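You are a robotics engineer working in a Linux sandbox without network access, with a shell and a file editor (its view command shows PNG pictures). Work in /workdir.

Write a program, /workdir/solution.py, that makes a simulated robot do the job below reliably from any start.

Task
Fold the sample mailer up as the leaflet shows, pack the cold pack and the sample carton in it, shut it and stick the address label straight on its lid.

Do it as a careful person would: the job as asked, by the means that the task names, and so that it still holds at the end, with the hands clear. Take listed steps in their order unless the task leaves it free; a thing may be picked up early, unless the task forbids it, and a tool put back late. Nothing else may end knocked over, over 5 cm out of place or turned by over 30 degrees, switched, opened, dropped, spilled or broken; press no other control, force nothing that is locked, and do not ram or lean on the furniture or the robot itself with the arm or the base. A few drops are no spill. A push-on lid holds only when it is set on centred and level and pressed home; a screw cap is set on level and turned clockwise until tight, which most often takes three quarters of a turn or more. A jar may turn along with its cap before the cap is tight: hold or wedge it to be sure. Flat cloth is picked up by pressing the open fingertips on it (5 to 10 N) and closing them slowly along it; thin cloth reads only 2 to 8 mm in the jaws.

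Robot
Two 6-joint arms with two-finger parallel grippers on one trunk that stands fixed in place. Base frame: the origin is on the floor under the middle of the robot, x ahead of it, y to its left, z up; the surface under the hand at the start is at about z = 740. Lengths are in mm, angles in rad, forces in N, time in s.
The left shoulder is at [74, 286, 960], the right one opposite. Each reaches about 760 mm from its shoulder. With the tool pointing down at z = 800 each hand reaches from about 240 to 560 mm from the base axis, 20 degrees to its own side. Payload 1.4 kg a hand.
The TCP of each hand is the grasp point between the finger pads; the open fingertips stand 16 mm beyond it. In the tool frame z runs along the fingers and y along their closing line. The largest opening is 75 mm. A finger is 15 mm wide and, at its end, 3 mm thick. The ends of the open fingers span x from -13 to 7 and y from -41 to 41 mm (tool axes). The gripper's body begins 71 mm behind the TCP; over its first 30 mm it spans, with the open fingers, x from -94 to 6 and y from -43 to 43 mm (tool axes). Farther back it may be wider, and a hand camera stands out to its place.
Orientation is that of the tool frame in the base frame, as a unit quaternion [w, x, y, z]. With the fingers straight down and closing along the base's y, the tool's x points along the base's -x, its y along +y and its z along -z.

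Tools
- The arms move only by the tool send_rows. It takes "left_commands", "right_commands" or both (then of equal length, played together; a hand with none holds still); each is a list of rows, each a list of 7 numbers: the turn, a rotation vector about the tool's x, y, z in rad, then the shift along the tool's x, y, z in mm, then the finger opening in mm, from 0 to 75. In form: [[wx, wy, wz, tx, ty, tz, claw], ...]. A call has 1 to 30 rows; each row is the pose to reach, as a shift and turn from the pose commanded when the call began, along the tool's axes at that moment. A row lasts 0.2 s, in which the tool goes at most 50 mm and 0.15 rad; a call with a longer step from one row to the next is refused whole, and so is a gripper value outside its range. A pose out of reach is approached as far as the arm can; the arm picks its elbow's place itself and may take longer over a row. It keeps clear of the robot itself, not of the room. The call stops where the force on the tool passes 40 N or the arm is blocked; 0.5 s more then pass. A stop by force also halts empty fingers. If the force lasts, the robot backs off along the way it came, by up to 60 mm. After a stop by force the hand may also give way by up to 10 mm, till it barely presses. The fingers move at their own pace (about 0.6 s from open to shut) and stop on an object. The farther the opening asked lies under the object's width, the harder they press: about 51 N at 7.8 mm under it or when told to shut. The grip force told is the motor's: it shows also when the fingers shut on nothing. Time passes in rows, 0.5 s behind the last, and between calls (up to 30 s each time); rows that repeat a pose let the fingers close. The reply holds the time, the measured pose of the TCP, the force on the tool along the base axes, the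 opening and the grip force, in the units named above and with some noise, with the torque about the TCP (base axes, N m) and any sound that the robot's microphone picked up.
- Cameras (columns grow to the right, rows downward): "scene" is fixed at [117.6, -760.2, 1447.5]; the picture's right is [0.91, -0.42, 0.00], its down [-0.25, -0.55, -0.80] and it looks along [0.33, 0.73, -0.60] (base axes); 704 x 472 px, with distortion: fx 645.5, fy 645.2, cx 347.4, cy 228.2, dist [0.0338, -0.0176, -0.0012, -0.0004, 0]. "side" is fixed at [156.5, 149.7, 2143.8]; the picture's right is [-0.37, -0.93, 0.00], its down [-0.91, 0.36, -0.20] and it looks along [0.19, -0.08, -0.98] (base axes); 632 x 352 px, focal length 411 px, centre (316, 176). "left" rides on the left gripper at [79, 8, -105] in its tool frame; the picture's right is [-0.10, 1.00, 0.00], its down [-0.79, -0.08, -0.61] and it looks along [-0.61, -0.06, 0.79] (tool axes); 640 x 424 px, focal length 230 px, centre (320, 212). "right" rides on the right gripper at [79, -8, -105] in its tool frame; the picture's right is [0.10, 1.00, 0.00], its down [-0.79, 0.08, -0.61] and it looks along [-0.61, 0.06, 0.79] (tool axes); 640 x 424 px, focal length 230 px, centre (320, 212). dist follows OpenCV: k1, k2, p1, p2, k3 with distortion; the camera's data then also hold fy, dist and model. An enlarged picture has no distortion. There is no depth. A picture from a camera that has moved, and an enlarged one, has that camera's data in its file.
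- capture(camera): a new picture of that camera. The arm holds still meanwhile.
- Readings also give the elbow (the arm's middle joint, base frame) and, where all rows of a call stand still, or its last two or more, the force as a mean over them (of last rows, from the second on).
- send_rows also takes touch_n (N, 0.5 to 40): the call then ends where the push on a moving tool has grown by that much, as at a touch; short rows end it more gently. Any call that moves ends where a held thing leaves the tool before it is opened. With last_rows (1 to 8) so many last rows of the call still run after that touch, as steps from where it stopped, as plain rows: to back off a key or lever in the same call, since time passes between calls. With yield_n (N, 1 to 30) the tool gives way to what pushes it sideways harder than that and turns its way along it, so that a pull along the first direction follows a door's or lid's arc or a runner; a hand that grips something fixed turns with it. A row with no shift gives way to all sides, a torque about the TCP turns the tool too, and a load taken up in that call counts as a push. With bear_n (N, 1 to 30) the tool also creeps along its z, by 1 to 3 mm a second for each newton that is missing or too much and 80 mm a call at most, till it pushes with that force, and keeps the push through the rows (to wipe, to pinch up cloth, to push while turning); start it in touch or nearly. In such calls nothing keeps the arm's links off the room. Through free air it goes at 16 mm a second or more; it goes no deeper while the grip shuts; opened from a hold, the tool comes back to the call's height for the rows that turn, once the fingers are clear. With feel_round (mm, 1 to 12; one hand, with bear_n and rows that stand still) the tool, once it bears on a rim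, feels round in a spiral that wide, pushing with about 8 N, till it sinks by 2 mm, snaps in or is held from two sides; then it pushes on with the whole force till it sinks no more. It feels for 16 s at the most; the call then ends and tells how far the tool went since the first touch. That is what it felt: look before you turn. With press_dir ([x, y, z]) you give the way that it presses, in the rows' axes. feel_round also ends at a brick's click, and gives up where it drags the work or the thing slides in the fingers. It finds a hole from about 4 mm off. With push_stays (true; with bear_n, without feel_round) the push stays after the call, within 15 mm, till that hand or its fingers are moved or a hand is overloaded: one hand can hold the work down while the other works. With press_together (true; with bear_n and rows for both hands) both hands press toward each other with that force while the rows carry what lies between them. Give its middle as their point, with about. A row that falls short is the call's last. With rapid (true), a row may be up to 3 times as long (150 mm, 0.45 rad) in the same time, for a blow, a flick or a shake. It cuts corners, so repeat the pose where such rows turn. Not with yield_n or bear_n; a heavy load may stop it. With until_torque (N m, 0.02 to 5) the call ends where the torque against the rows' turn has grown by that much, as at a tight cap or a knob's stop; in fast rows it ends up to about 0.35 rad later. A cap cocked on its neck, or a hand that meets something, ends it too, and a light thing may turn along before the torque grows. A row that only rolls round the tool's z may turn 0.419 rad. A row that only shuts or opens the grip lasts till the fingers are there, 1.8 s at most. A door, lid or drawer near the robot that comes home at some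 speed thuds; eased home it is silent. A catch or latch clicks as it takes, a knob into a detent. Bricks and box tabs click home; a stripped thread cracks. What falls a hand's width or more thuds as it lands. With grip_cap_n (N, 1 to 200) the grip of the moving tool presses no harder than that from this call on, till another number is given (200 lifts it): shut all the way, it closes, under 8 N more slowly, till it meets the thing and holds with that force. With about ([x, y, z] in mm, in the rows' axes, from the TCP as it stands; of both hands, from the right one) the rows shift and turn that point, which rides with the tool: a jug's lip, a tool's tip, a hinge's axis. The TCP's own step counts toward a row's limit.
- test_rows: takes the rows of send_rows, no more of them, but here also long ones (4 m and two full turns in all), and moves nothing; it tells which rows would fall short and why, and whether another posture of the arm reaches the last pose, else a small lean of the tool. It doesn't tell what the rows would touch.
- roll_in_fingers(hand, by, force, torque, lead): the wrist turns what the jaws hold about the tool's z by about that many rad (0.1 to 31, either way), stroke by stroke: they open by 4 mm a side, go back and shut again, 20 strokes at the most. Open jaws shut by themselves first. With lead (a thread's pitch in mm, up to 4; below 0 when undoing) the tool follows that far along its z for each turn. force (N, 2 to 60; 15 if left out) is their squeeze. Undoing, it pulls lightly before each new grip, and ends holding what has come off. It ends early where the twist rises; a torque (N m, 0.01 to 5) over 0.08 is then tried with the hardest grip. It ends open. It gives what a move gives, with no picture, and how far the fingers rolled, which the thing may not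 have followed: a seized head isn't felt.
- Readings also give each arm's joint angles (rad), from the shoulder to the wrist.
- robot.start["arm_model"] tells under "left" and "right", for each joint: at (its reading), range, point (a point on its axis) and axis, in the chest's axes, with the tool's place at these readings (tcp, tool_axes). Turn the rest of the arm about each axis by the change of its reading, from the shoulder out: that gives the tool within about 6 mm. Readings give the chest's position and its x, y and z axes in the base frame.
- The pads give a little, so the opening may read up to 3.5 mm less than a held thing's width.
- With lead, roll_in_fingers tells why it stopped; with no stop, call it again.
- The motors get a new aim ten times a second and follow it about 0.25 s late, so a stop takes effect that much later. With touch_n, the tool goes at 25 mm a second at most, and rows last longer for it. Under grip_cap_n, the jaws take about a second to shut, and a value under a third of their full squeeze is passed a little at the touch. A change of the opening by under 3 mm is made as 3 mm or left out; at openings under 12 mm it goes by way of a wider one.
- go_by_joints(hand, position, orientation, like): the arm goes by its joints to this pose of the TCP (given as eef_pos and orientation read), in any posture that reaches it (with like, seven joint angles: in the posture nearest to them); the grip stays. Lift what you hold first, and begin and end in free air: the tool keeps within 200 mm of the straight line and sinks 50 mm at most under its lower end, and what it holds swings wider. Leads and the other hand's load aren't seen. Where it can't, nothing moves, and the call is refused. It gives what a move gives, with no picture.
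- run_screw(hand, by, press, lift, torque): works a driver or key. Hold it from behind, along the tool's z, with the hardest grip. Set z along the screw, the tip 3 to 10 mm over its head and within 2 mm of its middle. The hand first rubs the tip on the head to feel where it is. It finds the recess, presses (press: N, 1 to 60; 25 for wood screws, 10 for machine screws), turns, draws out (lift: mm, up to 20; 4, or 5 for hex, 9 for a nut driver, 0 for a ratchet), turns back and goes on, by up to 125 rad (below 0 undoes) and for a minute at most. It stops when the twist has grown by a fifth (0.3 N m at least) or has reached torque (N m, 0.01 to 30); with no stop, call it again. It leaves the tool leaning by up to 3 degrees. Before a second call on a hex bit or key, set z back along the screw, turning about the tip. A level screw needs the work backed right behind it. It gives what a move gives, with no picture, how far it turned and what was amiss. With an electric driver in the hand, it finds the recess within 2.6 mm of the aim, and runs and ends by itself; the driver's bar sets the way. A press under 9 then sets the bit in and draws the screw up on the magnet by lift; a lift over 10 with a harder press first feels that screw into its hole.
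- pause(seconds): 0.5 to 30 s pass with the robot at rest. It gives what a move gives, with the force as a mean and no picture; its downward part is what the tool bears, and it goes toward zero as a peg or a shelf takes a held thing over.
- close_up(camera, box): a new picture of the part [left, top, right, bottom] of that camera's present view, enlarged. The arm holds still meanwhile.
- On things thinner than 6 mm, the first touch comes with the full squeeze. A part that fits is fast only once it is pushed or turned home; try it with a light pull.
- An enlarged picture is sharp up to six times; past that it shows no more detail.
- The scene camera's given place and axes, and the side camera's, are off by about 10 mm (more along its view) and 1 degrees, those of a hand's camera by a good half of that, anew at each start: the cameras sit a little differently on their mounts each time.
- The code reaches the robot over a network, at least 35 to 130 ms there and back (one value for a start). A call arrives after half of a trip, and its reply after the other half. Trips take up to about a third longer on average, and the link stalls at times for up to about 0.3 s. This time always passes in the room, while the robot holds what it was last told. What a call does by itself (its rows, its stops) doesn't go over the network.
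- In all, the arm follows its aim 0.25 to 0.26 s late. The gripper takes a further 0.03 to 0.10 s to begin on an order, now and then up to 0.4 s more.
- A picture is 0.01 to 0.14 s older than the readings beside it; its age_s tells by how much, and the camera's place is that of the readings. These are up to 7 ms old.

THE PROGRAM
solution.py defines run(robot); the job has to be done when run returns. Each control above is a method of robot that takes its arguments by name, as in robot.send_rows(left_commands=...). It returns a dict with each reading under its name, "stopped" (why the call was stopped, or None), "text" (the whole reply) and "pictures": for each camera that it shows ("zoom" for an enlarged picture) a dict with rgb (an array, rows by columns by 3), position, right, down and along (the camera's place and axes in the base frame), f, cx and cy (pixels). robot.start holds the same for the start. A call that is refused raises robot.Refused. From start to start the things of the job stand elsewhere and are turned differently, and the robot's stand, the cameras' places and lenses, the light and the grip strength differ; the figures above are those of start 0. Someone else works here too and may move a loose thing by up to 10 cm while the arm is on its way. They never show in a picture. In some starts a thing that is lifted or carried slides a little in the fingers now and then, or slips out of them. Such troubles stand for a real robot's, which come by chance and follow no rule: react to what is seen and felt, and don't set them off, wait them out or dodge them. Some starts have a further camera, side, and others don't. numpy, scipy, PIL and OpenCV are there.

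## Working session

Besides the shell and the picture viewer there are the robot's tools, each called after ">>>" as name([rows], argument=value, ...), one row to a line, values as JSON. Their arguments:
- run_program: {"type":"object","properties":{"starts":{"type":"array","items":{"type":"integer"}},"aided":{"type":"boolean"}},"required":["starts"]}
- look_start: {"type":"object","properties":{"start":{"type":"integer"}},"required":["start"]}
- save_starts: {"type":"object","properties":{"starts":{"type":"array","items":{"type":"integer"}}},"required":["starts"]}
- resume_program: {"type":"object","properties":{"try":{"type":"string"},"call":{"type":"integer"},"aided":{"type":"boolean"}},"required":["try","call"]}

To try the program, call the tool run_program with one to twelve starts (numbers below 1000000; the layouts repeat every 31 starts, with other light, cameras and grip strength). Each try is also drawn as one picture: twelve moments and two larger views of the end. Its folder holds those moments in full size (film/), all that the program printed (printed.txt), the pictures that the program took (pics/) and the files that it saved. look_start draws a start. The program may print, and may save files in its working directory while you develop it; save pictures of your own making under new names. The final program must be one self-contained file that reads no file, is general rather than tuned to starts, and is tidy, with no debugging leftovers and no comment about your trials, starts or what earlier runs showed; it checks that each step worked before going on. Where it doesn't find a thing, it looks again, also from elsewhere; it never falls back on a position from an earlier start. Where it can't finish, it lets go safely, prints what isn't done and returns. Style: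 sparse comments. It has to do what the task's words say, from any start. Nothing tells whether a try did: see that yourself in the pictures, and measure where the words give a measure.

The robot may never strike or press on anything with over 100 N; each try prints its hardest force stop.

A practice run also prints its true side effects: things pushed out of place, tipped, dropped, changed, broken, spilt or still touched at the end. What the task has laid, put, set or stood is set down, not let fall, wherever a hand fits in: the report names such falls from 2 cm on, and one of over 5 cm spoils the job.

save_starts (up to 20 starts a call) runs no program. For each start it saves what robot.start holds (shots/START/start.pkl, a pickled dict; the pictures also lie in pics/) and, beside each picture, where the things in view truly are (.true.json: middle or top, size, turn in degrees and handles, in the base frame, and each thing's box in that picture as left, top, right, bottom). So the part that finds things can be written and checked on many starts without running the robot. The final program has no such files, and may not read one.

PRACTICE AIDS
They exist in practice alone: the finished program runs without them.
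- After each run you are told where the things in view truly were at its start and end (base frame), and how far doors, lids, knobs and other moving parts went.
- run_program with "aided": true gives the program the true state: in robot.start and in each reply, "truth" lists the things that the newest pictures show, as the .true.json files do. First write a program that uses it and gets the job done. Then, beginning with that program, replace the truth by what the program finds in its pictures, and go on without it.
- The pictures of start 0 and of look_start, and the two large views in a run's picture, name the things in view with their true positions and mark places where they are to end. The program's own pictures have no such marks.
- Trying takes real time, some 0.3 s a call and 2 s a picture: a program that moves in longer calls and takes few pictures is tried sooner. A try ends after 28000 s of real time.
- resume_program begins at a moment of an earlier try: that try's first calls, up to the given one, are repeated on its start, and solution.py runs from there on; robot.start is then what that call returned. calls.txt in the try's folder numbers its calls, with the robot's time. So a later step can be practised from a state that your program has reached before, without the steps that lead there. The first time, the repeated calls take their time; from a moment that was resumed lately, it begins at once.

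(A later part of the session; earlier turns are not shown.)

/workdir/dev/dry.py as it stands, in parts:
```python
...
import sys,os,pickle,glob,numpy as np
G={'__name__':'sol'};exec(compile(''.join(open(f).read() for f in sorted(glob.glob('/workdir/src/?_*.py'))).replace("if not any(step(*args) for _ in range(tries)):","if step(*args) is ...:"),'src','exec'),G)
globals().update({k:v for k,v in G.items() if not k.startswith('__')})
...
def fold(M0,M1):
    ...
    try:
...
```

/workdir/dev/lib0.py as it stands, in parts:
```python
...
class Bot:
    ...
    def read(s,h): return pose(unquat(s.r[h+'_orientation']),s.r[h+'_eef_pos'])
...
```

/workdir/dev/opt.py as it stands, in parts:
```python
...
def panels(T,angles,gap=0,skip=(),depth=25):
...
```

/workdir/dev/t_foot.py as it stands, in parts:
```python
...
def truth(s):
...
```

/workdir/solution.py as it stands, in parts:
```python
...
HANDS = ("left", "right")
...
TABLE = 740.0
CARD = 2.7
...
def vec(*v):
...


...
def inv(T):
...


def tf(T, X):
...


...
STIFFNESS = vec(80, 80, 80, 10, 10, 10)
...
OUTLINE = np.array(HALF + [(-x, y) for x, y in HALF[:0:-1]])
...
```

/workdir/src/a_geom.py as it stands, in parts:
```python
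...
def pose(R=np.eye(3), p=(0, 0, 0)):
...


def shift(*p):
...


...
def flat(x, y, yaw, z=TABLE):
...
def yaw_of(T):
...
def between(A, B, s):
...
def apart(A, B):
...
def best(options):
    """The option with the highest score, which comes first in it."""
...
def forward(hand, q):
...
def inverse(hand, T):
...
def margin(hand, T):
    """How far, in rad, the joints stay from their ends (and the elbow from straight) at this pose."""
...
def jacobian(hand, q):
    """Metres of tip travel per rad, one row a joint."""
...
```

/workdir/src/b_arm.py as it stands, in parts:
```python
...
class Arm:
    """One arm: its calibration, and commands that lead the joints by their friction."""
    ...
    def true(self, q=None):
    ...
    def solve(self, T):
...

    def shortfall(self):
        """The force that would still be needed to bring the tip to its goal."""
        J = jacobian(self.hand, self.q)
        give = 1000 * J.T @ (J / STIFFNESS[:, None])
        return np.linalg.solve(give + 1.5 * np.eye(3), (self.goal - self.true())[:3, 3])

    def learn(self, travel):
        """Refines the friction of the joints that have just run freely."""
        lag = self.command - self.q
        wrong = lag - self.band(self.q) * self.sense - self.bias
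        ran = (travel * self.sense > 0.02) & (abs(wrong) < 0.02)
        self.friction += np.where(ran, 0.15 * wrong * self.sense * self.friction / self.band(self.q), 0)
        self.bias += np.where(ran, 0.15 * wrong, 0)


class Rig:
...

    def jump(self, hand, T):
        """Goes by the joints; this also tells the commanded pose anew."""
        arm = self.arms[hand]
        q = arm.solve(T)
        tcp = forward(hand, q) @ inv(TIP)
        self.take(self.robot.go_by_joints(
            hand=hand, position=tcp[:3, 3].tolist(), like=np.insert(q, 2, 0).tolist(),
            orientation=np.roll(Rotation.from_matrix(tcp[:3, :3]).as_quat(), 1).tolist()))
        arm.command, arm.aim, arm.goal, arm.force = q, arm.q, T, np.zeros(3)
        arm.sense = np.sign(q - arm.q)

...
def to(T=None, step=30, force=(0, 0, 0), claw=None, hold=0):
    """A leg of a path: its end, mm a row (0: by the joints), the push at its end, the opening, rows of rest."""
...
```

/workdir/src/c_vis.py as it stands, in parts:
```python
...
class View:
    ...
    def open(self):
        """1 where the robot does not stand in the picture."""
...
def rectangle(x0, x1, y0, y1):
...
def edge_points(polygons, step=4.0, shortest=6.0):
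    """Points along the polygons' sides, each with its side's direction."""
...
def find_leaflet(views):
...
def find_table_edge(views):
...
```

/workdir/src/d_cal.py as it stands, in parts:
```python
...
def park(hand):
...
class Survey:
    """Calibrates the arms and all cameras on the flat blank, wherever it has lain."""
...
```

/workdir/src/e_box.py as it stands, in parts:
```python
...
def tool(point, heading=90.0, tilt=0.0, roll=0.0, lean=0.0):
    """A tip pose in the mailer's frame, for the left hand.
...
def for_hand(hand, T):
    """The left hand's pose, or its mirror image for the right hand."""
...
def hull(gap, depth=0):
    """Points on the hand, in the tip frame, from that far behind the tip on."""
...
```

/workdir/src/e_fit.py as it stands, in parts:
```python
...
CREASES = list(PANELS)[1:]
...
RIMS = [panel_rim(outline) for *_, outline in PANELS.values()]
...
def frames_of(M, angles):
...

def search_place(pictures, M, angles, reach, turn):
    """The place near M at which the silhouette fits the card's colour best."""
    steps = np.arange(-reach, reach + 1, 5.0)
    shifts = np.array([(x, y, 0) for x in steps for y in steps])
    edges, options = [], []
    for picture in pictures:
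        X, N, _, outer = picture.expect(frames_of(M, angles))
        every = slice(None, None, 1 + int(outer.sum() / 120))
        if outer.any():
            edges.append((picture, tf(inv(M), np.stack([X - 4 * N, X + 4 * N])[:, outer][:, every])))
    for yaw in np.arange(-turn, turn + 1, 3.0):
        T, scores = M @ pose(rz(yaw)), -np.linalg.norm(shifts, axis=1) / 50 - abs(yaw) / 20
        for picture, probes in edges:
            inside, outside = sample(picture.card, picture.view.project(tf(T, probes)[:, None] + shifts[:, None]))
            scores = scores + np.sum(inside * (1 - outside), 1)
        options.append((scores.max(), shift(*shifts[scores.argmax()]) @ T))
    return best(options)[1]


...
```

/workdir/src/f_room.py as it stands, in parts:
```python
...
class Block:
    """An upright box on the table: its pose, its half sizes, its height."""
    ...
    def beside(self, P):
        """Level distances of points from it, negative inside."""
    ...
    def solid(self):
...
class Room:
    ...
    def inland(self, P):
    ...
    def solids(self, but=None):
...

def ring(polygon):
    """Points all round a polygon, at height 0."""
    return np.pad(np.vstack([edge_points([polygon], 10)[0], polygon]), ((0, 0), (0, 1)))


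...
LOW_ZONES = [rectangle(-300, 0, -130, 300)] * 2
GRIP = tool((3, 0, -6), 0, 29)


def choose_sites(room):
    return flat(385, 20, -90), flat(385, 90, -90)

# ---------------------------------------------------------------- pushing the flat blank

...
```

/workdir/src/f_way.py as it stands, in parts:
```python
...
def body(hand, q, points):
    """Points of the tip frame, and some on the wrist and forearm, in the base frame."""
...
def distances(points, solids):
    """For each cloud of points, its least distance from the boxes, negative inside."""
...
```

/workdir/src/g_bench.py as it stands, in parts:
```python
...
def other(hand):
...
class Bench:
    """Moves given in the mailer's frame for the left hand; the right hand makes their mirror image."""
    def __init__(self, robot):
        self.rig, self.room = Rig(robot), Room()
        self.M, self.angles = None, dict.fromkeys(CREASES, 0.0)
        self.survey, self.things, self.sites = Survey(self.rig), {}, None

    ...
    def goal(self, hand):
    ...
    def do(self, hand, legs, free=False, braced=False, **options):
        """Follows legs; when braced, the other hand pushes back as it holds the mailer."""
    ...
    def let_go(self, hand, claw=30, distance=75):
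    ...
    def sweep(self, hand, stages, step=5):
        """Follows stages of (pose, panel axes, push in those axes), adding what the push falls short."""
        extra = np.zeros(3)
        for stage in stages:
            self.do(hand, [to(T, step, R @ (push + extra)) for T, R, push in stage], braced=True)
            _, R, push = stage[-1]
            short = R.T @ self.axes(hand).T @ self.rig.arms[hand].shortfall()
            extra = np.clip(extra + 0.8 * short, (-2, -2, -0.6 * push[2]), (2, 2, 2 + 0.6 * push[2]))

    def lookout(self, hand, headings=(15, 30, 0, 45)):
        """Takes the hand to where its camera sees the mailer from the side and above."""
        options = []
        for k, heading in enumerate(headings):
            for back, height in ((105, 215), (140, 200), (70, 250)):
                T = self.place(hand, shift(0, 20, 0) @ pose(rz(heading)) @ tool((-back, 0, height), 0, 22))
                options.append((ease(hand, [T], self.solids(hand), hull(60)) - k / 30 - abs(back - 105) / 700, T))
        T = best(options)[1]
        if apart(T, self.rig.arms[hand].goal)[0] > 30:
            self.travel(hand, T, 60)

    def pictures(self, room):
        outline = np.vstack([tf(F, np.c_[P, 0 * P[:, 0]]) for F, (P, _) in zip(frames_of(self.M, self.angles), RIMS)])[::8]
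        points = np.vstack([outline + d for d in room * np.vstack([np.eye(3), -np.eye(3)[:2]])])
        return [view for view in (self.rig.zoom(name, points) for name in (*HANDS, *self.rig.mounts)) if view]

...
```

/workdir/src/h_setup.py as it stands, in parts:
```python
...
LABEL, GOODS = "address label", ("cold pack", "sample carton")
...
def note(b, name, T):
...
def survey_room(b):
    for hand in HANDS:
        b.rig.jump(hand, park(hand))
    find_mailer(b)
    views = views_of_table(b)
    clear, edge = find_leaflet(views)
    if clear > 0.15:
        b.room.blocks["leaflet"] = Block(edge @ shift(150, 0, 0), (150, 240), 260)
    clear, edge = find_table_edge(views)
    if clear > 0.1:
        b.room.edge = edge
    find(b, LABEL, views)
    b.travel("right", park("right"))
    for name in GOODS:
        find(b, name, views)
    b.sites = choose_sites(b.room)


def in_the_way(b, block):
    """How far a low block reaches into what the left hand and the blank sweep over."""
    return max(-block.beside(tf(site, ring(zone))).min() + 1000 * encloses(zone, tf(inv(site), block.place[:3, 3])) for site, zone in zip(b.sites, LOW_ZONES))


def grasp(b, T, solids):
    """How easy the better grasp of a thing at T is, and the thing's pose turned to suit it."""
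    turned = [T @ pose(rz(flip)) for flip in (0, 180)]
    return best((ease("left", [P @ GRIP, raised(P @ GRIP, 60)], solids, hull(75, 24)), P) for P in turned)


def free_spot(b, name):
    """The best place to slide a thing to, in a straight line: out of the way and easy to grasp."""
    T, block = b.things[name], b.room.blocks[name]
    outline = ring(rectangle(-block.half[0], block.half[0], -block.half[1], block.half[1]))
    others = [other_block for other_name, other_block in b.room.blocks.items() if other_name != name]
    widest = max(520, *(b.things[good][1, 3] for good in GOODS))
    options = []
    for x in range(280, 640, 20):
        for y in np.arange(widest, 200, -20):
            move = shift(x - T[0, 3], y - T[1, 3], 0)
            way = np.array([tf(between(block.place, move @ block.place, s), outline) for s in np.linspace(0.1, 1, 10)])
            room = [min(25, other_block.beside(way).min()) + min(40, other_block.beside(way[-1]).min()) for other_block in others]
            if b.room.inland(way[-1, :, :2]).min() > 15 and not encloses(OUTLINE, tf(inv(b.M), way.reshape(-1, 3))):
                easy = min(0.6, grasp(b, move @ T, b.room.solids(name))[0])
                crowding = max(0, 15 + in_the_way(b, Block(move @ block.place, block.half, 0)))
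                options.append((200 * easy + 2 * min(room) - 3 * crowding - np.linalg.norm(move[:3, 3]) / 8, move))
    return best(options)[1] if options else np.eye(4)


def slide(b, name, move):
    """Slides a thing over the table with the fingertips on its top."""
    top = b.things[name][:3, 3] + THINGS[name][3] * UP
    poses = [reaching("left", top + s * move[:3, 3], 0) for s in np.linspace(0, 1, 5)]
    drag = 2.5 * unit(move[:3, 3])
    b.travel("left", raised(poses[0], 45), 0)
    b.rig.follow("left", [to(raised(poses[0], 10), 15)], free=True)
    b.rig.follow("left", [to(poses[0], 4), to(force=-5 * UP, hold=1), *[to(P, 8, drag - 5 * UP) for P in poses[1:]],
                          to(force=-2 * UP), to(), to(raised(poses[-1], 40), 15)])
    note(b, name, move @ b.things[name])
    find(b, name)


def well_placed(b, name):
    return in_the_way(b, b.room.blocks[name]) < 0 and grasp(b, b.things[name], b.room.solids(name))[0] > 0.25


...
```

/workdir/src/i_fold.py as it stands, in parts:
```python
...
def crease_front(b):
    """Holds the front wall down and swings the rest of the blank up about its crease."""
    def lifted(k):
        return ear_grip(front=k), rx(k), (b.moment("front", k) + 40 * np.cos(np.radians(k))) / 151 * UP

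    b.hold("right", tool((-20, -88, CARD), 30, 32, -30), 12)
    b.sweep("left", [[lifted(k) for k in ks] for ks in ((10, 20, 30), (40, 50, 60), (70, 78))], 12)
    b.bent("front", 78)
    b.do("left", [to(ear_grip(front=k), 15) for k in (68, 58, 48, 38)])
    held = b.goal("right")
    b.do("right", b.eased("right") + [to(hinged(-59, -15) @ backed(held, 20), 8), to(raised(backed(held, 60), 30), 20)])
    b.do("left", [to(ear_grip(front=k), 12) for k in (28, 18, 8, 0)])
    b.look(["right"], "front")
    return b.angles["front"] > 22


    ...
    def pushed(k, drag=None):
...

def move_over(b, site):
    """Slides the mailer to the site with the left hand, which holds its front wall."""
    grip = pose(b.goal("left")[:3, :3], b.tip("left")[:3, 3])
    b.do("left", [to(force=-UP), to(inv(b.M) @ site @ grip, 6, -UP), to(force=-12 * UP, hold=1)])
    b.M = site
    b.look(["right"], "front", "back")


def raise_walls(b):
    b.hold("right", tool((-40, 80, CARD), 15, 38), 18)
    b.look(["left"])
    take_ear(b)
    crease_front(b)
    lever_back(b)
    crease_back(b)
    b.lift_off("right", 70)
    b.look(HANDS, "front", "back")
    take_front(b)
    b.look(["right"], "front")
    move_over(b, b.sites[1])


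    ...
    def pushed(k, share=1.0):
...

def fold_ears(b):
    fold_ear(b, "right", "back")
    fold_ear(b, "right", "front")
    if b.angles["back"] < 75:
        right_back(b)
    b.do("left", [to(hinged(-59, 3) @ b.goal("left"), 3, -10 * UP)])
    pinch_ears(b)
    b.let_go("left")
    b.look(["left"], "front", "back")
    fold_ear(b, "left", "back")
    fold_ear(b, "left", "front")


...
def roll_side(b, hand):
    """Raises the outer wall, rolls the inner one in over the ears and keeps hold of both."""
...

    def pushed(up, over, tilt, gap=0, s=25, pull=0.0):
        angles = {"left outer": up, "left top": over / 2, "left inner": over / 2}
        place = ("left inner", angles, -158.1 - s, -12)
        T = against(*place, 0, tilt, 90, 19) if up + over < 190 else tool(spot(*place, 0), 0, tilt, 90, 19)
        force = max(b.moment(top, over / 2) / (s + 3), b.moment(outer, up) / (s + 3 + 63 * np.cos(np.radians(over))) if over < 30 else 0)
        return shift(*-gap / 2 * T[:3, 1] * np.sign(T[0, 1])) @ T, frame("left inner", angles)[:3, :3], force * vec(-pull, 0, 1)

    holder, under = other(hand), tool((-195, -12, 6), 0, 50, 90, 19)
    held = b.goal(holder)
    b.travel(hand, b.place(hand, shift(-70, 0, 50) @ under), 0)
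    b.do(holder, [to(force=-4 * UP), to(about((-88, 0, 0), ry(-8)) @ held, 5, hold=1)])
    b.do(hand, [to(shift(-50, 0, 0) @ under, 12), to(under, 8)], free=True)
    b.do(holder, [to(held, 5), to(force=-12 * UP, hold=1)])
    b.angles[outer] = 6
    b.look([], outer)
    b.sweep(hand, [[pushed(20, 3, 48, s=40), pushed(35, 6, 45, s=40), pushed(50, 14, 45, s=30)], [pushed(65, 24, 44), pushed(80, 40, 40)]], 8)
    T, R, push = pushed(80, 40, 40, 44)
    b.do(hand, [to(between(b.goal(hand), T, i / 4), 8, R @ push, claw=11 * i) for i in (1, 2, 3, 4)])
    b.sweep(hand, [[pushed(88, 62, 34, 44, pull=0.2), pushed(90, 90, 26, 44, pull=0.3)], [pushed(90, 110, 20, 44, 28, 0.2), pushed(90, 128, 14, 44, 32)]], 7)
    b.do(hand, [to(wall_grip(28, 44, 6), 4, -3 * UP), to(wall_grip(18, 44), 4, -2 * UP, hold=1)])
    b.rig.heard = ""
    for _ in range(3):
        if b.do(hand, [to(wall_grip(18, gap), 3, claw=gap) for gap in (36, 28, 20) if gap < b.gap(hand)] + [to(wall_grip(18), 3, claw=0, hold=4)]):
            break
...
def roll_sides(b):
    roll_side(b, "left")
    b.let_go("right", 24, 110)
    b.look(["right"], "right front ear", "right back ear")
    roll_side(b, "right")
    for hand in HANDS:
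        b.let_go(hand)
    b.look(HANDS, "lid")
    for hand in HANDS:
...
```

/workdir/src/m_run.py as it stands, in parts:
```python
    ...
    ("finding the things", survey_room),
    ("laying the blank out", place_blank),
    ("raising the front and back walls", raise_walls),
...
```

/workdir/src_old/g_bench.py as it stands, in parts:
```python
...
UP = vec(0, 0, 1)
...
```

View /workdir/tmp/foot.png

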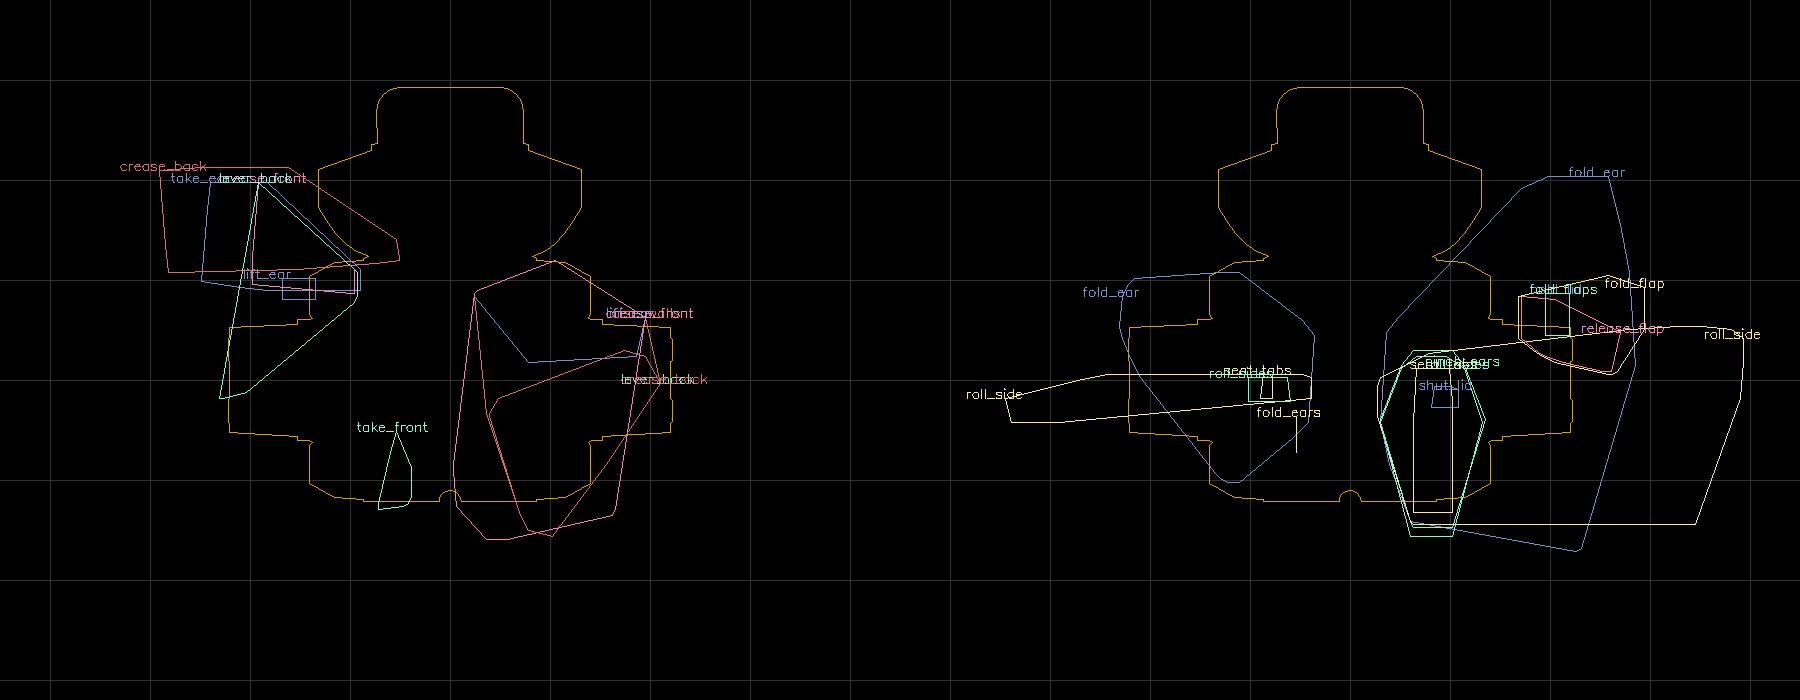

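```bash
cd /workdir; cat > dev/t_sites.py <<'E'
import sys;sys.path.insert(0,'/workdir/dev')
from t_foot import *
fold(flat(390,20,-90),flat(390,50,-90))
PH={};ph='A'
for w,h,q,c,claw,M,oth in LOG:
    if 'lookout' in w or 'move_over' in w: continue
    n=[x for x in w if x not in('carry','travel','approach','hold','lift_off','let_go')][0]
    if ph=='A' and w[-1]=='fold_ears': ph='B';PH['B']=[last['left']]
    if ph=='B' and n=='fold_ear' and h=='left': ph='C';PH['C']=[last['right']]
    if ph=='C' and n=='roll_side' and h=='right' and 'carry' in w: ph='D';PH['D']=[last['left']]
    if ph=='D' and w[-1]=='fold_flaps': ph='E'
    e=(n,h,inv(M)@forward(h,q),round(claw),inv(M)@forward(h,c));last=globals().setdefault('last',{});last[h]=e
    L=PH.setdefault(ph,[])
    if not any(x[1]==h and apart(x[2],e[2])[0]<14 and apart(x[2],e[2])[1]<.12 for x in L): L.append(e)
print({k:len(v) for k,v in PH.items()})
SITES=[(X,Y,a) for X in(360,375,390,405,420) for Y in range(-60,261,20) for a in(-110,-100,-90,-80,-70)]
K={}
for p,L in PH.items():
    K[p]=[]
    for S in SITES:
        M=flat(*S);m=9;be=99
        for n,h,T,claw,C in L:
            m=min(m,margin(h,M@T))
            if m<.1: break
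        if m>=.1:
            be=min(distances(body(h,inverse(h,M@T),hull(claw,24)),[BEAM]) for n,h,T,claw,C in L if (M@T)[0,3]<420)
            if be>8: K[p].append((S,m,be))
    print(p,len(K[p]),'Y range at -90:',[(X,min(y),max(y)) for X in(375,390,405) for y in [[S[1] for S,m,b in K[p] if S[0]==X and S[2]==-90 and m>.18]] if y])
PTS={p:np.vstack([tf(T,hull(claw)) for n,h,T,claw,C in L if h=='right']+[np.c_[OUTLINE,0*OUTLINE[:,0]][(OUTLINE[:,1]<60)|(p=='A')]]*(p<'E')) for p,L in PH.items()}
PTS={p:P[P[:,2]<125] for p,P in PTS.items()}
pickle.dump((PH,K,PTS),open('/workdir/tmp/sites.pkl','wb'))
for s in range(31):
    t=truth(s)['address label'];F=solid(flat(*t['centre'][:2],t['yaw']),(-60,2,0),(60,120,76));Lb=solid(flat(*t['centre'][:2],t['yaw']),(-45,-22,72),(45,2,78));o=f'{s:2d}'
    for p in PH:
        sc,S,m,be,d=max((min((m-.05)/.25,be/25,d/25,1)-abs(S[2]+90)/300-abs(S[1]-30)/3000,S,m,be,d) for S,m,be in K[p] for d in[distances(tf(flat(*S),PTS[p]),[F,Lb])])
        o+=f' | {S[0]} {S[1]:3d} {S[2]:4d} {m:.2f} {min(99,d):3.0f}'
    print(o)
E
time python dev/t_sites.py
```

```text
{'A': 83, 'B': 7, 'C': 106, 'D': 38, 'E': 75}
A 34 Y range at -90: [(375, -60, -40), (390, -60, 20), (405, -60, 20)]
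B 231 Y range at -90: [(375, -60, 240), (390, -60, 240), (405, -60, 240)]
C 60 Y range at -90: [(375, -60, 100), (390, -60, 80), (405, -60, 80)]
D 213 Y range at -90: [(375, -60, 160), (390, -60, 160), (405, -60, 140)]
E 91 Y range at -90: [(375, 0, 100), (390, 40, 120), (405, 80, 120)]
 0 | 405 -60  -90 0.31  36 | 360  40  -90 0.57  30 | 405  40  -90 0.38  26 | 420  40  -90 0.62  30 | 360  60  -80 0.31  33
 1 | 405 -60  -90 0.31  69 | 420  40  -90 0.57  27 | 420  40  -90 0.31  29 | 420  40  -90 0.62  30 | 360  40  -80 0.31  43
 2 | 405   0  -90 0.25  25 | 420 100  -90 0.59  29 | 375  80  -90 0.32  25 | 360 140  -90 0.44  32 | 360 120  -80 0.31  30
 3 | 405 -60  -90 0.31  29 | 420  40  -90 0.57  61 | 420  40  -90 0.31  63 | 360  80  -90 0.52  26 | 360  40  -80 0.31  48
 4 | 405 -60  -90 0.31  99 | 420  40  -90 0.57  97 | 420  40  -90 0.31  99 | 420  40  -90 0.62  99 | 360  40  -80 0.31  99
 5 | 390  40  -90 0.18  24 | 390 180  -90 0.47  28 | 360 -60  -90 0.50  10 | 420  40  -90 0.62  48 | 360  80  -90 0.29  55
 6 | 405 -60  -90 0.31  43 | 390  40  -90 0.57  33 | 420  40  -90 0.31  39 | 420  40  -90 0.62  99 | 360  40  -80 0.31  99
 7 | 420 100  -80 0.14  32 | 420 160  -90 0.50  36 | 360 120  -90 0.20  12 | 390 -20 -100 0.44  10 | 360 160  -70 0.31  30
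 8 | 420 -20  -90 0.27  30 | 420  40  -90 0.57  33 | 420  40  -90 0.31  40 | 375 120  -90 0.48  31 | 375  60  -80 0.31  31
 9 | 390  40  -90 0.18  20 | 375 -60  -90 0.41  26 | 375 -60  -90 0.56  27 | 420  40  -90 0.62  73 | 360  40  -80 0.31  44
10 | 405 -60  -90 0.31  92 | 420  40  -90 0.57  94 | 420  40  -90 0.31  84 | 405  40  -90 0.64  32 | 360  40  -80 0.31  73
11 | 405  40  -90 0.17  11 | 375 180  -90 0.47  29 | 360 120  -90 0.20   9 | 420  40  -90 0.62  39 | 360  80  -90 0.29  32
12 | 405   0  -90 0.25  21 | 420 160  -90 0.50  32 | 360 120  -90 0.20  18 | 405  20  -90 0.63  28 | 360  80  -90 0.29  24
13 | 405  20  -90 0.24  15 | 360 160  -90 0.57  27 | 360 120  -90 0.20  14 | 420  40  -90 0.62  48 | 360 120  -80 0.31  29
14 | 405 -40  -90 0.30  32 | 420  60  -90 0.58  39 | 420  40  -90 0.31  31 | 375  40  -90 0.60  31 | 375  80  -80 0.31  34
15 | 405  20  -90 0.24  16 | 420 100  -90 0.59  27 | 375  80  -90 0.32  25 | 360 180  -80 0.25  17 | 375 120  -80 0.31  27
16 | 405   0  -90 0.25  21 | 420 120  -90 0.59  28 | 375  80  -90 0.32  19 | 360  40  -90 0.54  29 | 360 120  -80 0.31  29
17 | 405 -60  -90 0.31  90 | 420  40  -90 0.57  66 | 420  40  -90 0.31  70 | 420  40  -90 0.62  44 | 360  40  -80 0.31  73
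18 | 390  40  -90 0.18  11 | 405 220  -90 0.31  30 | 390 -60 -100 0.19   6 | 405  40  -90 0.64  31 | 360  60  -90 0.28  23
19 | 420 -20  -90 0.27  25 | 420  60  -90 0.58  34 | 420  40  -90 0.31  35 | 375 160  -90 0.31  26 | 375  60  -80 0.31  30
20 | 405  20  -90 0.24  21 | 420  40  -90 0.57  42 | 390  60  -90 0.35  27 | 375 160  -80 0.37  23 | 360  40  -80 0.31  27
21 | 390  40  -90 0.18  15 | 420 140  -90 0.55  31 | 375 100  -90 0.23  16 | 360 -20  -90 0.58  17 | 360 160  -70 0.31  48
22 | 405 -60  -90 0.31  48 | 360  40  -90 0.57  28 | 420  40  -90 0.31  27 | 420  40  -90 0.62  27 | 360  60  -80 0.31  28
23 | 405   0  -90 0.25  34 | 420  60  -90 0.58  29 | 420  40  -90 0.31  31 | 360 160  -90 0.35  27 | 375  80  -80 0.31  32
24 | 420 -20  -90 0.27  24 | 420  80  -90 0.58  40 | 390  60  -90 0.35  31 | 360  40  -90 0.54  27 | 375 100  -80 0.31  32
25 | 405 -20  -90 0.27  22 | 390  60  -90 0.58  28 | 390  60  -90 0.35  31 | 360 140  -90 0.44  26 | 360  80  -80 0.31  27
26 | 405 -60  -90 0.31  39 | 420  40  -90 0.57  73 | 420  40  -90 0.31  70 | 360  80  -90 0.52  34 | 360  40  -80 0.31  55
27 | 420 -20  -90 0.27  21 | 390 120  -90 0.61  26 | 375  80  -90 0.32  19 | 420  40  -90 0.62  52 | 360  40  -80 0.31  29
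28 | 420 -20  -90 0.27  24 | 420  60  -90 0.58  38 | 420  40  -90 0.31  34 | 375 160  -90 0.31  31 | 375  80  -80 0.31  39
29 | 405 -60  -90 0.31  44 | 405  60  -90 0.58  29 | 390  40  -90 0.44  29 | 420  40  -90 0.62  53 | 360  40  -80 0.31  49
30 | 420 -20  -90 0.27  23 | 420  80  -90 0.58  34 | 390  60  -90 0.35  27 | 375  40  -90 0.60  26 | 375 100  -80 0.31  27
real	0m18.739s
user	0m17.971s
sys	0m0.141s
```

```bash
cd /workdir; sed -i "s/if ph=='B' and n=='fold_ear' and h=='left': ph='C';PH\['C'\]=\[last\['right'\]\]/if ph=='B' and n=='fold_ear' and h=='left' and 'carry' in w: ph='C';PH['C']=[last['right']]/; s/for a in(-110,-100,-90,-80,-70)/for a in(-100,-90,-80)/" dev/t_sites.py; python dev/t_sites.py | awk 'NR<7 || /^ ?(2|5|7|9|11|12|13|15|16|18|19|20|21|27) /'
```

```text
{'A': 83, 'B': 50, 'C': 67, 'D': 38, 'E': 75}
A 34 Y range at -90: [(375, -60, -40), (390, -60, 20), (405, -60, 20)]
B 133 Y range at -90: [(375, -60, 200), (390, -60, 200), (405, -60, 200)]
C 92 Y range at -90: [(375, -60, 100), (390, -60, 80), (405, -60, 80)]
D 152 Y range at -90: [(375, -60, 160), (390, -60, 160), (405, -60, 140)]
E 86 Y range at -90: [(375, 0, 100), (390, 40, 120), (405, 80, 120)]
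 2 | 405   0  -90 0.25  25 | 420 100  -90 0.59  29 | 420  40  -90 0.31  47 | 360 140  -90 0.44  32 | 360 120  -80 0.31  30
 5 | 390  40  -90 0.18  24 | 390 180  -90 0.29  28 | 420  40  -90 0.31  62 | 420  40  -90 0.62  48 | 360  80  -90 0.29  55
 7 | 420 100  -80 0.14  32 | 420 160  -90 0.40  35 | 420 100  -80 0.48  32 | 390 -20 -100 0.44  10 | 405 160  -80 0.26  19
 9 | 390  40  -90 0.18  20 | 375 -60  -90 0.41  26 | 420  40  -90 0.31  73 | 420  40  -90 0.62  73 | 360  40  -80 0.31  44
11 | 405  40  -90 0.17  11 | 360 160  -80 0.43  34 | 420  40  -90 0.31  39 | 420  40  -90 0.62  39 | 360  80  -90 0.29  32
12 | 405   0  -90 0.25  21 | 420 160  -90 0.40  32 | 420  40  -90 0.31  48 | 405  20  -90 0.63  28 | 360  80  -90 0.29  24
13 | 405  20  -90 0.24  15 | 420 180  -90 0.31  31 | 420  40  -90 0.31  75 | 420  40  -90 0.62  48 | 360 120  -80 0.31  29
15 | 405  20  -90 0.24  16 | 420 100  -90 0.59  27 | 420  40  -90 0.31  34 | 360 180  -80 0.25  17 | 375 120  -80 0.31  27
16 | 405   0  -90 0.25  21 | 420 120  -90 0.57  28 | 420  40  -90 0.31  45 | 360  40  -90 0.54  29 | 360 120  -80 0.31  29
18 | 390  40  -90 0.18  11 | 360 200  -80 0.27  33 | 405  40  -90 0.38  31 | 405  40  -90 0.64  31 | 360  60  -90 0.28  23
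19 | 420 -20  -90 0.27  25 | 420  60  -90 0.58  34 | 420  40  -90 0.31  80 | 375 160  -90 0.31  26 | 375  60  -80 0.31  30
20 | 405  20  -90 0.24  21 | 420  60  -90 0.58  34 | 420  40  -90 0.31  43 | 375 160  -80 0.37  23 | 360  40  -80 0.31  27
21 | 390  40  -90 0.18  15 | 420 140  -90 0.48  31 | 390  40  -90 0.44  28 | 360 -20  -90 0.58  17 | 405 140  -80 0.26  23
27 | 420 -20  -90 0.27  21 | 390 120  -90 0.57  26 | 420  40  -90 0.31  96 | 420  40  -90 0.62  52 | 360  40  -80 0.31  29
```

```bash
cd /workdir; python - <<'E'
def sub(p,*pairs):
    p='/workdir/src/'+p;s=open(p).read()
    for a,b in pairs:
        if isinstance(a,tuple): i=s.index(a[0]);j=s.index(a[1],i) if a[1] else len(s);s=s[:i]+b+s[j:]
        else:
            assert a in s,(p,a);s=s.replace(a,b)
    open(p,'w').write(s)
open('/workdir/dev/ed.py','w').write('''def sub(p,*pairs):
    p=p if p[0]=='/' else '/workdir/src/'+p;s=open(p).read()
    for a,b in pairs:
        if isinstance(a,tuple): i=s.index(a[0]);j=s.index(a[1],i) if a[1] else len(s);s=s[:i]+b+s[j:]
        else:
            assert a in s,(p,a);s=s.replace(a,b)
    open(p,'w').write(s)
''')
sub('f_room.py',(("def ring(","# ---------------------------------------------------------------- pushing"),''))
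sub('e_fit.py',('''def search_place(''','''def mailer_points(M, angles):
    """Points on the rims and in the middles of all panels."""
    flat_points = [np.vstack([P[::3], P.mean(0)]) for P, _ in RIMS]
    return np.vstack([tf(F, np.c_[P, 0 * P[:, 0]]) for F, P in zip(frames_of(M, angles), flat_points)])


def search_place('''))
sub('b_arm.py',(("    def shortfall(self):","    def learn("),''),
('''    def jump(self''','''    def shortfall(self, hand):
        """The force that would still be needed to bring the tip to its goal."""
        arm = self.arms[hand]
        J = jacobian(hand, arm.q)
        give = 1000 * J.T @ (J / STIFFNESS[:, None])
        return np.linalg.solve(give + 1.5 * np.eye(3), (arm.goal - arm.true())[:3, 3])

    def jump(self'''))
sub('g_bench.py',("self.rig.arms[hand].shortfall()","self.rig.shortfall(hand)"),
(("        outline = np.vstack([tf(F","        return [view for"),'''        points = np.vstack([mailer_points(self.M, self.angles) + d for d in room * np.vstack([np.eye(3), -np.eye(3)[:2]])])
'''),
("self.survey, self.things, self.sites = Survey(self.rig), {}, None","self.survey, self.things = Survey(self.rig), {}\n        self.sites = self.swept = None"),
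('''    def lookout(self''','''    def move_on(self, hand):
        """Slides the mailer to the site of the next stage with the hand that holds it."""
        self.sites.pop(0)
        distance, turn = apart(self.M, self.sites[0])
        if distance > 8 or turn > 0.04:
            self.travel(other(hand), park(other(hand)))
            grip = pose(self.goal(hand)[:3, :3], self.tip(hand)[:3, 3])
            there = for_hand(hand, inv(self.M) @ self.sites[0]) @ grip
            self.do(hand, [to(force=-UP), to(there, 7, -UP), to(force=-12 * UP, hold=1)])
            self.M = self.sites[0]
            self.look([other(hand)])

    def lookout(self'''))
open('/workdir/src/g_bench.py','a').write('''

class StandIn:
    """A rig that moves nothing, on which all goes well, and which notes the poses asked of it."""

    def __init__(self):
        self.arms, self.poses, self.heard = {hand: Arm(hand) for hand in HANDS}, [], ""
        for hand, arm in self.arms.items():
            arm.goal = park(hand)

    def follow(self, hand, legs, *_, **__):
        arm = self.arms[hand]
        for T, _, force, claw, _ in legs:
            arm.goal, arm.claw = arm.goal if T is None else T, arm.claw if claw is None else claw
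            arm.force, arm.gap, self.heard = force, max(arm.claw, CARD), "click"
            if not any(h == hand and max(apart(P, arm.goal) * vec(1, 100)) < 14 for h, P, _ in self.poses):
                self.poses.append((hand, arm.goal, round(arm.claw)))
        return True

    def tip(self, hand):
        return self.arms[hand].goal

    def shortfall(self, hand):
        return np.zeros(3)

    def settle(self, *_):
        pass


class Rehearsal(Bench):
    """Goes through the folding without the robot, to learn the poses of each stage and the room that it takes."""

    def __init__(self, steps):
        self.rig, self.M, self.angles = StandIn(), np.eye(4), dict.fromkeys(CREASES, 0.0)
        self.stages = [(self.rig.poses, mailer_points(self.M, self.angles))]
        for step in steps:
            step(self)

    def move_on(self, hand):
        self.rig.poses = [(hand, self.rig.tip(hand), 0)]
        self.stages.append((self.rig.poses, mailer_points(self.M, self.angles)))

    def travel(self, hand, T, claw=None):
        self.rig.follow(hand, [to(T, claw=claw)])

    def lookout(self, *_):
        pass

    def look(self, *_):
        pass
''')
sub('i_fold.py',(("def move_over(","def raise_walls"),''),
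('''    b.look(["right"], "front")
    move_over(b, b.sites[1])
''','''    b.look(["right"], "front")
'''),
('''def fold_ears(b):
''','''def fold_ears(b):
    b.move_on("left")
'''),
('''    b.look(["left"], "front", "back")
''','''    b.look(["left"], "front", "back")
    b.move_on("right")
'''),
("tool((-195, -12, 6), 0, 50, 90, 19)","tool((-195, -12, 6), 0, 46, 90, 19)"),
("shift(-70, 0, 50) @ under","shift(-40, 0, 45) @ under"),("to(shift(-50, 0, 0) @ under, 12)","to(shift(-38, 0, 0) @ under, 12)"),
("pushed(20, 3, 48, s=40)","pushed(20, 3, 46, s=40)"),
('''    roll_side(b, "right")
    for hand in HANDS:
        b.let_go(hand)
''','''    b.move_on("left")
    roll_side(b, "right")
    b.let_go("right")
    b.move_on("left")
    b.let_go("left")
'''))
sub('h_setup.py',("    b.sites = choose_sites(b.room)\n",""),
(("def in_the_way(","def grasp("),'''def choose_sites(b):
    """Finds for each stage a place where the arms work with ease and all stays clear of the room."""
    places = [flat(x, y, yaw) for x in range(360, 436, 15) for y in range(-60, 221, 20) for yaw in (-100, -90, -80)]
    fixed = [block.solid() for name, block in b.room.blocks.items() if name not in GOODS]
    b.sites, swept = [], []
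    for poses, mailer in Rehearsal([raise_walls, fold_ears, roll_sides, fold_flaps, shut_lid]).stages:
        hands = np.unique(np.round(np.vstack([tf(T, hull(claw)) for _, T, claw in poses]) / 6), axis=0) * 6
        options = []
        for M in places:
            before = b.sites[-1] if b.sites else M
            way = np.vstack([tf(between(before, M, s), mailer) for s in (0.33, 0.67, 1)])
            room = min(distances(tf(M, hands), fixed) / 25, distances(tf(M, hands), [BEAM]) / 35, (distances(way, fixed) + 8) / 28,
                       (b.room.inland(tf(M, (0, -88, 0))[:2]) + (0 if not b.sites else 30)) / 20, 1)
            joints = (min(margin(hand, M @ T) for hand, T, _ in poses) - 0.05) / 0.25 if room > 0 else -1
            options.append((min(room, joints) + (room + min(joints, 1)) / 10 - apart(before, M)[0] / 1500 - abs(yaw_of(M) + 90) / 150, M, way))
        _, site, way = best(options)
        b.sites.append(site)
        swept += [way, tf(site, hands)]
    b.swept = np.vstack([points[points[:, 2] < TABLE + 32] for points in swept])


'''),
("def grasp(b,","GRIP = tool((3, 0, -6), 0, 29)\n\n\ndef grasp(b,"),
(("def free_spot(","def slide("),'''def free_spot(b, name):
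    """The best move of a thing, in a straight line over the table, to where it is out of the way and easy to grasp."""
    T, block = b.things[name], b.room.blocks[name]
    rim = np.pad(edge_points([rectangle(-1, 1, -1, 1) * block.half], 10)[0], ((0, 0), (0, 1)))
    others = [beside for key, beside in b.room.blocks.items() if key != name]
    blank, options = mailer_points(b.M, b.angles), []
    for x in range(280, 640, 20):
        for y in np.arange(max(520, *(b.things[good][1, 3] for good in GOODS)), 180, -20):
            move = shift(x - T[0, 3], y - T[1, 3], 0)
            way = [Block(between(block.place, move @ block.place, s), block.half, 0) for s in np.linspace(0.2, 1, 9)]
            rims = np.array([tf(step.place, rim) for step in way])
            passing = min(*(beside.beside(rims).min() for beside in others), *(step.beside(blank).min() for step in way))
            room = min(beside.beside(rims[-1]).min() for beside in others)
            if b.room.inland(rims[-1, :, :2]).min() > 15:
                options.append((200 * min(0.6, grasp(b, move @ T, b.room.solids(name))[0]) + 6 * min(passing, 15) + 2 * min(room, 40)
                                + 5 * min(way[-1].beside(b.swept).min(), 30) - np.linalg.norm(move[:3, 3]) / 8, move))
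    return best(options)[1]


'''),
("return in_the_way(b, b.room.blocks[name]) < 0 and","return b.room.blocks[name].beside(b.swept).min() > 14 and"))
sub('m_run.py',('''    ("laying the blank out"''','''    ("choosing where to work", choose_sites),
    ("laying the blank out"'''))
E
cat > dev/t_choose.py <<'E'
import sys,time;sys.path.insert(0,'/workdir/dev')
from t_items import *
import pickle
for s in map(int,sys.argv[1:]):
    st=pickle.load(open(f'/workdir/shots/{s}/start.pkl','rb'));t=truth(s);b=Bench(type('R',(),{'start':st}))
    V=list(b.rig.lenses.values());a,L=find_leaflet(V);b.room.blocks['leaflet']=Block(L@shift(150,0,0),(150,240),260);b.room.edge=find_table_edge(V)[1]
    for n in THINGS: note(b,n,flat(*t[n]['centre'][:2],t[n]['yaw']))
    m=t['sample mailer'];b.M=flat(*m['centre'][:2],m['yaw']);t0=time.time();choose_sites(b);o=f'{s:2d} %.0fs '%(time.time()-t0)
    for M,(poses,ml) in zip(b.sites,Rehearsal([raise_walls, fold_ears, roll_sides, fold_flaps, shut_lid]).stages):
        mg=min(margin(h,M@T) for h,T,c in poses);P=np.vstack([body(h,inverse(h,M@T),hull(c)) for h,T,c in poses if inverse(h,M@T) is not None]+[tf(M,ml)])
        o+='|%.0f %3.0f %4.0f m%.2f b%2.0f f%2.0f l%2.0f'%(*M[:2,3],yaw_of(M),mg,*[min(99,distances(P,[x])) for x in(BEAM,b.room.blocks['feeder'].solid(),b.room.blocks['leaflet'].solid())])
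    for n in 2*sorted(GOODS,key=lambda g:-b.things[g][1,3]):
        if not well_placed(b,n):
            mv=free_spot(b,n);p=b.things[n][:2,3];note(b,n,mv@b.things[n]);o+=f' {n[:2]}{p.round().astype(int)}>{b.things[n][:2,3].round().astype(int)}'+('' if well_placed(b,n) else '!')
    print(o,flush=True)
E
(python dev/t_choose.py $(seq 0 15) > tmp/a.txt 2>&1 &  python dev/t_choose.py $(seq 16 30) > tmp/b.txt 2>&1; wait); cat tmp/a.txt tmp/b.txt
```

```text
 0 4s |405 -40  -90 m0.29 b34 f58 l21|405  60  -90 m0.58 b46 f20 l68|405  40  -90 m0.38 b38 f99 l99|405  40  -90 m0.73 b77 f65 l99|375  80  -80 m0.31 b37 f37 l99 co[280 188]>[280 280] sa[521 118]>[600 320]
 1 4s |420 -20  -90 m0.28 b48 f99 l89|405  40  -90 m0.58 b46 f33 l99|405  40  -90 m0.38 b38 f99 l99|405  40  -90 m0.73 b77 f80 l99|375  60  -80 m0.31 b37 f66 l99 sa[437 335]>[460 400]
 2 4s |405   0  -90 m0.25 b34 f27 l53|405 100  -90 m0.60 b46 f 8 l99|405  40  -90 m0.38 b38 f59 l99|360 100  -90 m0.53 b37 f24 l99|375 140  -80 m0.32 b37 f38 l99 co[661 385]>[560 380]
 3 4s |420 -20  -90 m0.28 b48 f69 l78|420   0  -90 m0.48 b58 f16 l99|420   0  -90 m0.48 b50 f89 l99|360   0  -90 m0.56 b37 f27 l99|375  60  -80 m0.31 b37 f64 l99 sa[487 210]>[360 400]
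 4 4s |420 -20  -90 m0.28 b48 f99 l99|420 -20  -90 m0.39 b58 f28 l99|420 -20  -90 m0.56 b50 f99 l99|420 -20  -90 m0.70 b91 f99 l99|375  60  -80 m0.31 b37 f99 l99 co[613 269]>[620 440]
 5 4s |435 100  -80 m0.19 b37 f19 l24|420 180  -90 m0.29 b58 f-0 l99|420  40  -90 m0.31 b50 f59 l99|420  40  -90 m0.75 b91 f59 l99|360  80  -90 m0.29 b37 f53 l99 co[607 479]>[600 520] sa[482 431]>[460 500]
 6 4s |420 -20  -90 m0.28 b48 f73 l80|405 -20  -90 m0.47 b46 f36 l99|405 -20  -90 m0.58 b38 f99 l99|405 -20  -90 m0.70 b77 f99 l99|375  60  -80 m0.31 b37 f99 l99 sa[386 350]>[380 400] co[558 307]>[560 340]
 7 4s |435 100  -80 m0.19 b37 f30 l20|435 160  -90 m0.30 b70 f11 l99|435 120  -80 m0.34 b52 f50 l99|360 200  -90 m0.59 b37 f28 l99|390 160  -80 m0.23 b49 f15 l99 co[612 365]>[440 466]
 8 4s |405 -60  -90 m0.31 b34 f 5 l 0|405  40  -90 m0.58 b46 f13 l34|405  40  -90 m0.38 b38 f93 l99|360  80  -90 m0.52 b37 f28 l99|360  80  -90 m0.29 b37 f43 l99 sa[373 404]>[380 440] co[335 244]>[500 360]
 9 4s |435  20  -80 m0.20 b37 f21 l19|420 -60 -100 m0.58 b37 f35 l99|420 -60  -90 m0.58 b50 f65 l99|420 -60  -90 m0.68 b91 f65 l99|375  60  -80 m0.31 b37 f29 l99 co[593 321]>[620 423]
10 4s |405 -60  -90 m0.31 b34 f96 l15|405 -40  -90 m0.38 b46 f21 l99|405 -40  -90 m0.58 b38 f99 l64|405 -40  -90 m0.69 b77 f24 l99|375  60  -80 m0.31 b37 f95 l99 sa[341 332]>[320 340]
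11 4s |435 100  -80 m0.19 b37 f30 l19|390 180  -90 m0.27 b33 f15 l99|405  40  -90 m0.38 b38 f44 l99|405  40  -90 m0.73 b77 f44 l99|360  80  -90 m0.29 b37 f48 l99 sa[310 416]>[320 491]
12 4s |405 -20  -90 m0.26 b34 f17 l52|405 160  -90 m0.37 b46 f12 l99|405  40  -90 m0.38 b38 f64 l99|405  40  -90 m0.73 b77 f29 l99|360  80  -90 m0.29 b37 f49 l99 co[664 233]>[580 360]
13 4s |435  20  -80 m0.20 b37 f25 l98|420 180  -90 m0.29 b58 f 5 l99|420  40  -90 m0.31 b50 f77 l99|420  40  -90 m0.75 b91 f68 l99|390 140  -80 m0.29 b49 f32 l99 co[609 322]>[620 460]
14 4s |420 -20  -90 m0.28 b48 f28 l33|420  60  -90 m0.58 b58 f12 l99|420  40  -90 m0.31 b50 f81 l99|405  40  -90 m0.73 b77 f31 l99|375  80  -80 m0.31 b37 f30 l99 co[435 339]>[480 360]
15 4s |405   0  -90 m0.25 b34 f 0 l 0|405 100  -90 m0.60 b46 f 8 l87|405  40  -90 m0.38 b38 f37 l45|405 180  -90 m0.57 b77 f27 l99|375 140  -80 m0.32 b37 f41 l79
16 4s |435  20  -80 m0.20 b37 f10 l18|435 120  -90 m0.42 b70 f 7 l73|420  40  -90 m0.31 b50 f47 l99|375  40  -90 m0.60 b50 f28 l99|360  80  -90 m0.29 b37 f23 l99
17 4s |420 -20  -90 m0.28 b48 f99 l30|405 -20  -90 m0.47 b46 f17 l99|405 -20  -90 m0.58 b38 f99 l85|405 -20  -90 m0.70 b77 f78 l99|375  60  -80 m0.31 b37 f85 l99 sa[360 310]>[300 320]
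18 4s |390  40  -90 m0.17 b20 f11 l74|420 200  -90 m0.21 b58 f 4 l99|405  40  -90 m0.38 b38 f34 l99|405  40  -90 m0.73 b77 f34 l99|360  80  -90 m0.29 b37 f30 l99 sa[470 385]>[500 480]
19 4s |420 -20  -90 m0.28 b48 f19 l24|420  60  -90 m0.58 b58 f32 l74|420  40  -90 m0.31 b50 f79 l99|420 140  -90 m0.70 b91 f28 l99|375 140  -80 m0.32 b37 f99 l99 co[437 291]>[500 360]
20 4s |420 -20  -90 m0.28 b48 f 0 l 0|420  80  -90 m0.59 b58 f47 l55|420  40  -90 m0.31 b50 f45 l50|420 160  -90 m0.64 b91 f17 l99|375 140  -80 m0.32 b37 f86 l99
21 4s |435 100  -80 m0.19 b37 f56 l22|405 120  -90 m0.54 b46 f 7 l99|405  60  -90 m0.30 b38 f31 l99|360 -20  -90 m0.57 b37 f21 l99|360  60 -100 m0.22 b44 f29 l99 co[619 505]>[580 500] sa[576 372]>[420 500]
22 4s |405 -60  -90 m0.31 b34 f63 l 8|405  60  -90 m0.58 b46 f18 l99|405  40  -90 m0.38 b38 f99 l19|405  40  -90 m0.73 b77 f75 l99|375  60  -80 m0.31 b37 f39 l99 sa[540 264]>[560 300]! sa[560 300]>[560 300]!
23 4s |420 -20  -90 m0.28 b48 f16 l99|420  60  -90 m0.58 b58 f12 l99|420  40  -90 m0.31 b50 f76 l99|435 140  -90 m0.67 b99 f21 l99|375 140  -80 m0.32 b37 f86 l99 sa[439 398]>[480 400] co[599 387]>[560 520]
24 4s |405 -60  -90 m0.31 b34 f25 l30|420  60  -90 m0.58 b58 f11 l99|420  40  -90 m0.31 b50 f65 l52|390  40  -90 m0.67 b63 f27 l99|360  80  -90 m0.29 b37 f58 l99 sa[307 430]>[480 380]
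25 4s |420 -20  -90 m0.28 b48 f19 l47|405  60  -90 m0.58 b46 f 5 l99|405  40  -90 m0.38 b38 f81 l89|360 120  -90 m0.53 b37 f30 l99|375 120  -80 m0.31 b37 f55 l99 sa[361 414]>[360 460]
26 4s |435  20  -80 m0.20 b37 f99 l74|435  20  -90 m0.39 b70 f32 l99|435  20  -90 m0.31 b63 f99 l99|435  80  -90 m0.80 b99 f31 l99|405 100  -80 m0.26 b62 f99 l99 sa[567 227]>[420 440]
27 4s |405 -20  -90 m0.26 b34 f18 l17|405 120  -90 m0.54 b46 f27 l89|405  40  -90 m0.38 b38 f99 l99|405  40  -90 m0.73 b77 f89 l99|375  60  -80 m0.31 b37 f47 l99 sa[277 340]>[340 420]
28 4s |405 -60  -90 m0.31 b34 f 0 l-11|405  60  -90 m0.58 b46 f15 l84|420  60  -80 m0.58 b37 f99 l34|420 140  -90 m0.70 b91 f25 l99|375 140  -80 m0.32 b37 f94 l90 co[546 306]>[540 380]
29 4s |390 -60  -90 m0.27 b20 f43 l 0|405  60  -90 m0.58 b46 f32 l95|405  60  -90 m0.30 b38 f99 l26|405  60  -90 m0.72 b77 f99 l99|375  60  -80 m0.31 b37 f69 l99 co[515 212]>[520 380]
30 4s |420 -20  -90 m0.28 b48 f34 l29|420  80  -90 m0.59 b58 f10 l99|420  40  -90 m0.31 b50 f65 l55|405  40  -90 m0.73 b77 f25 l99|360  80  -90 m0.29 b37 f65 l99 co[372 285]>[320 409]
```

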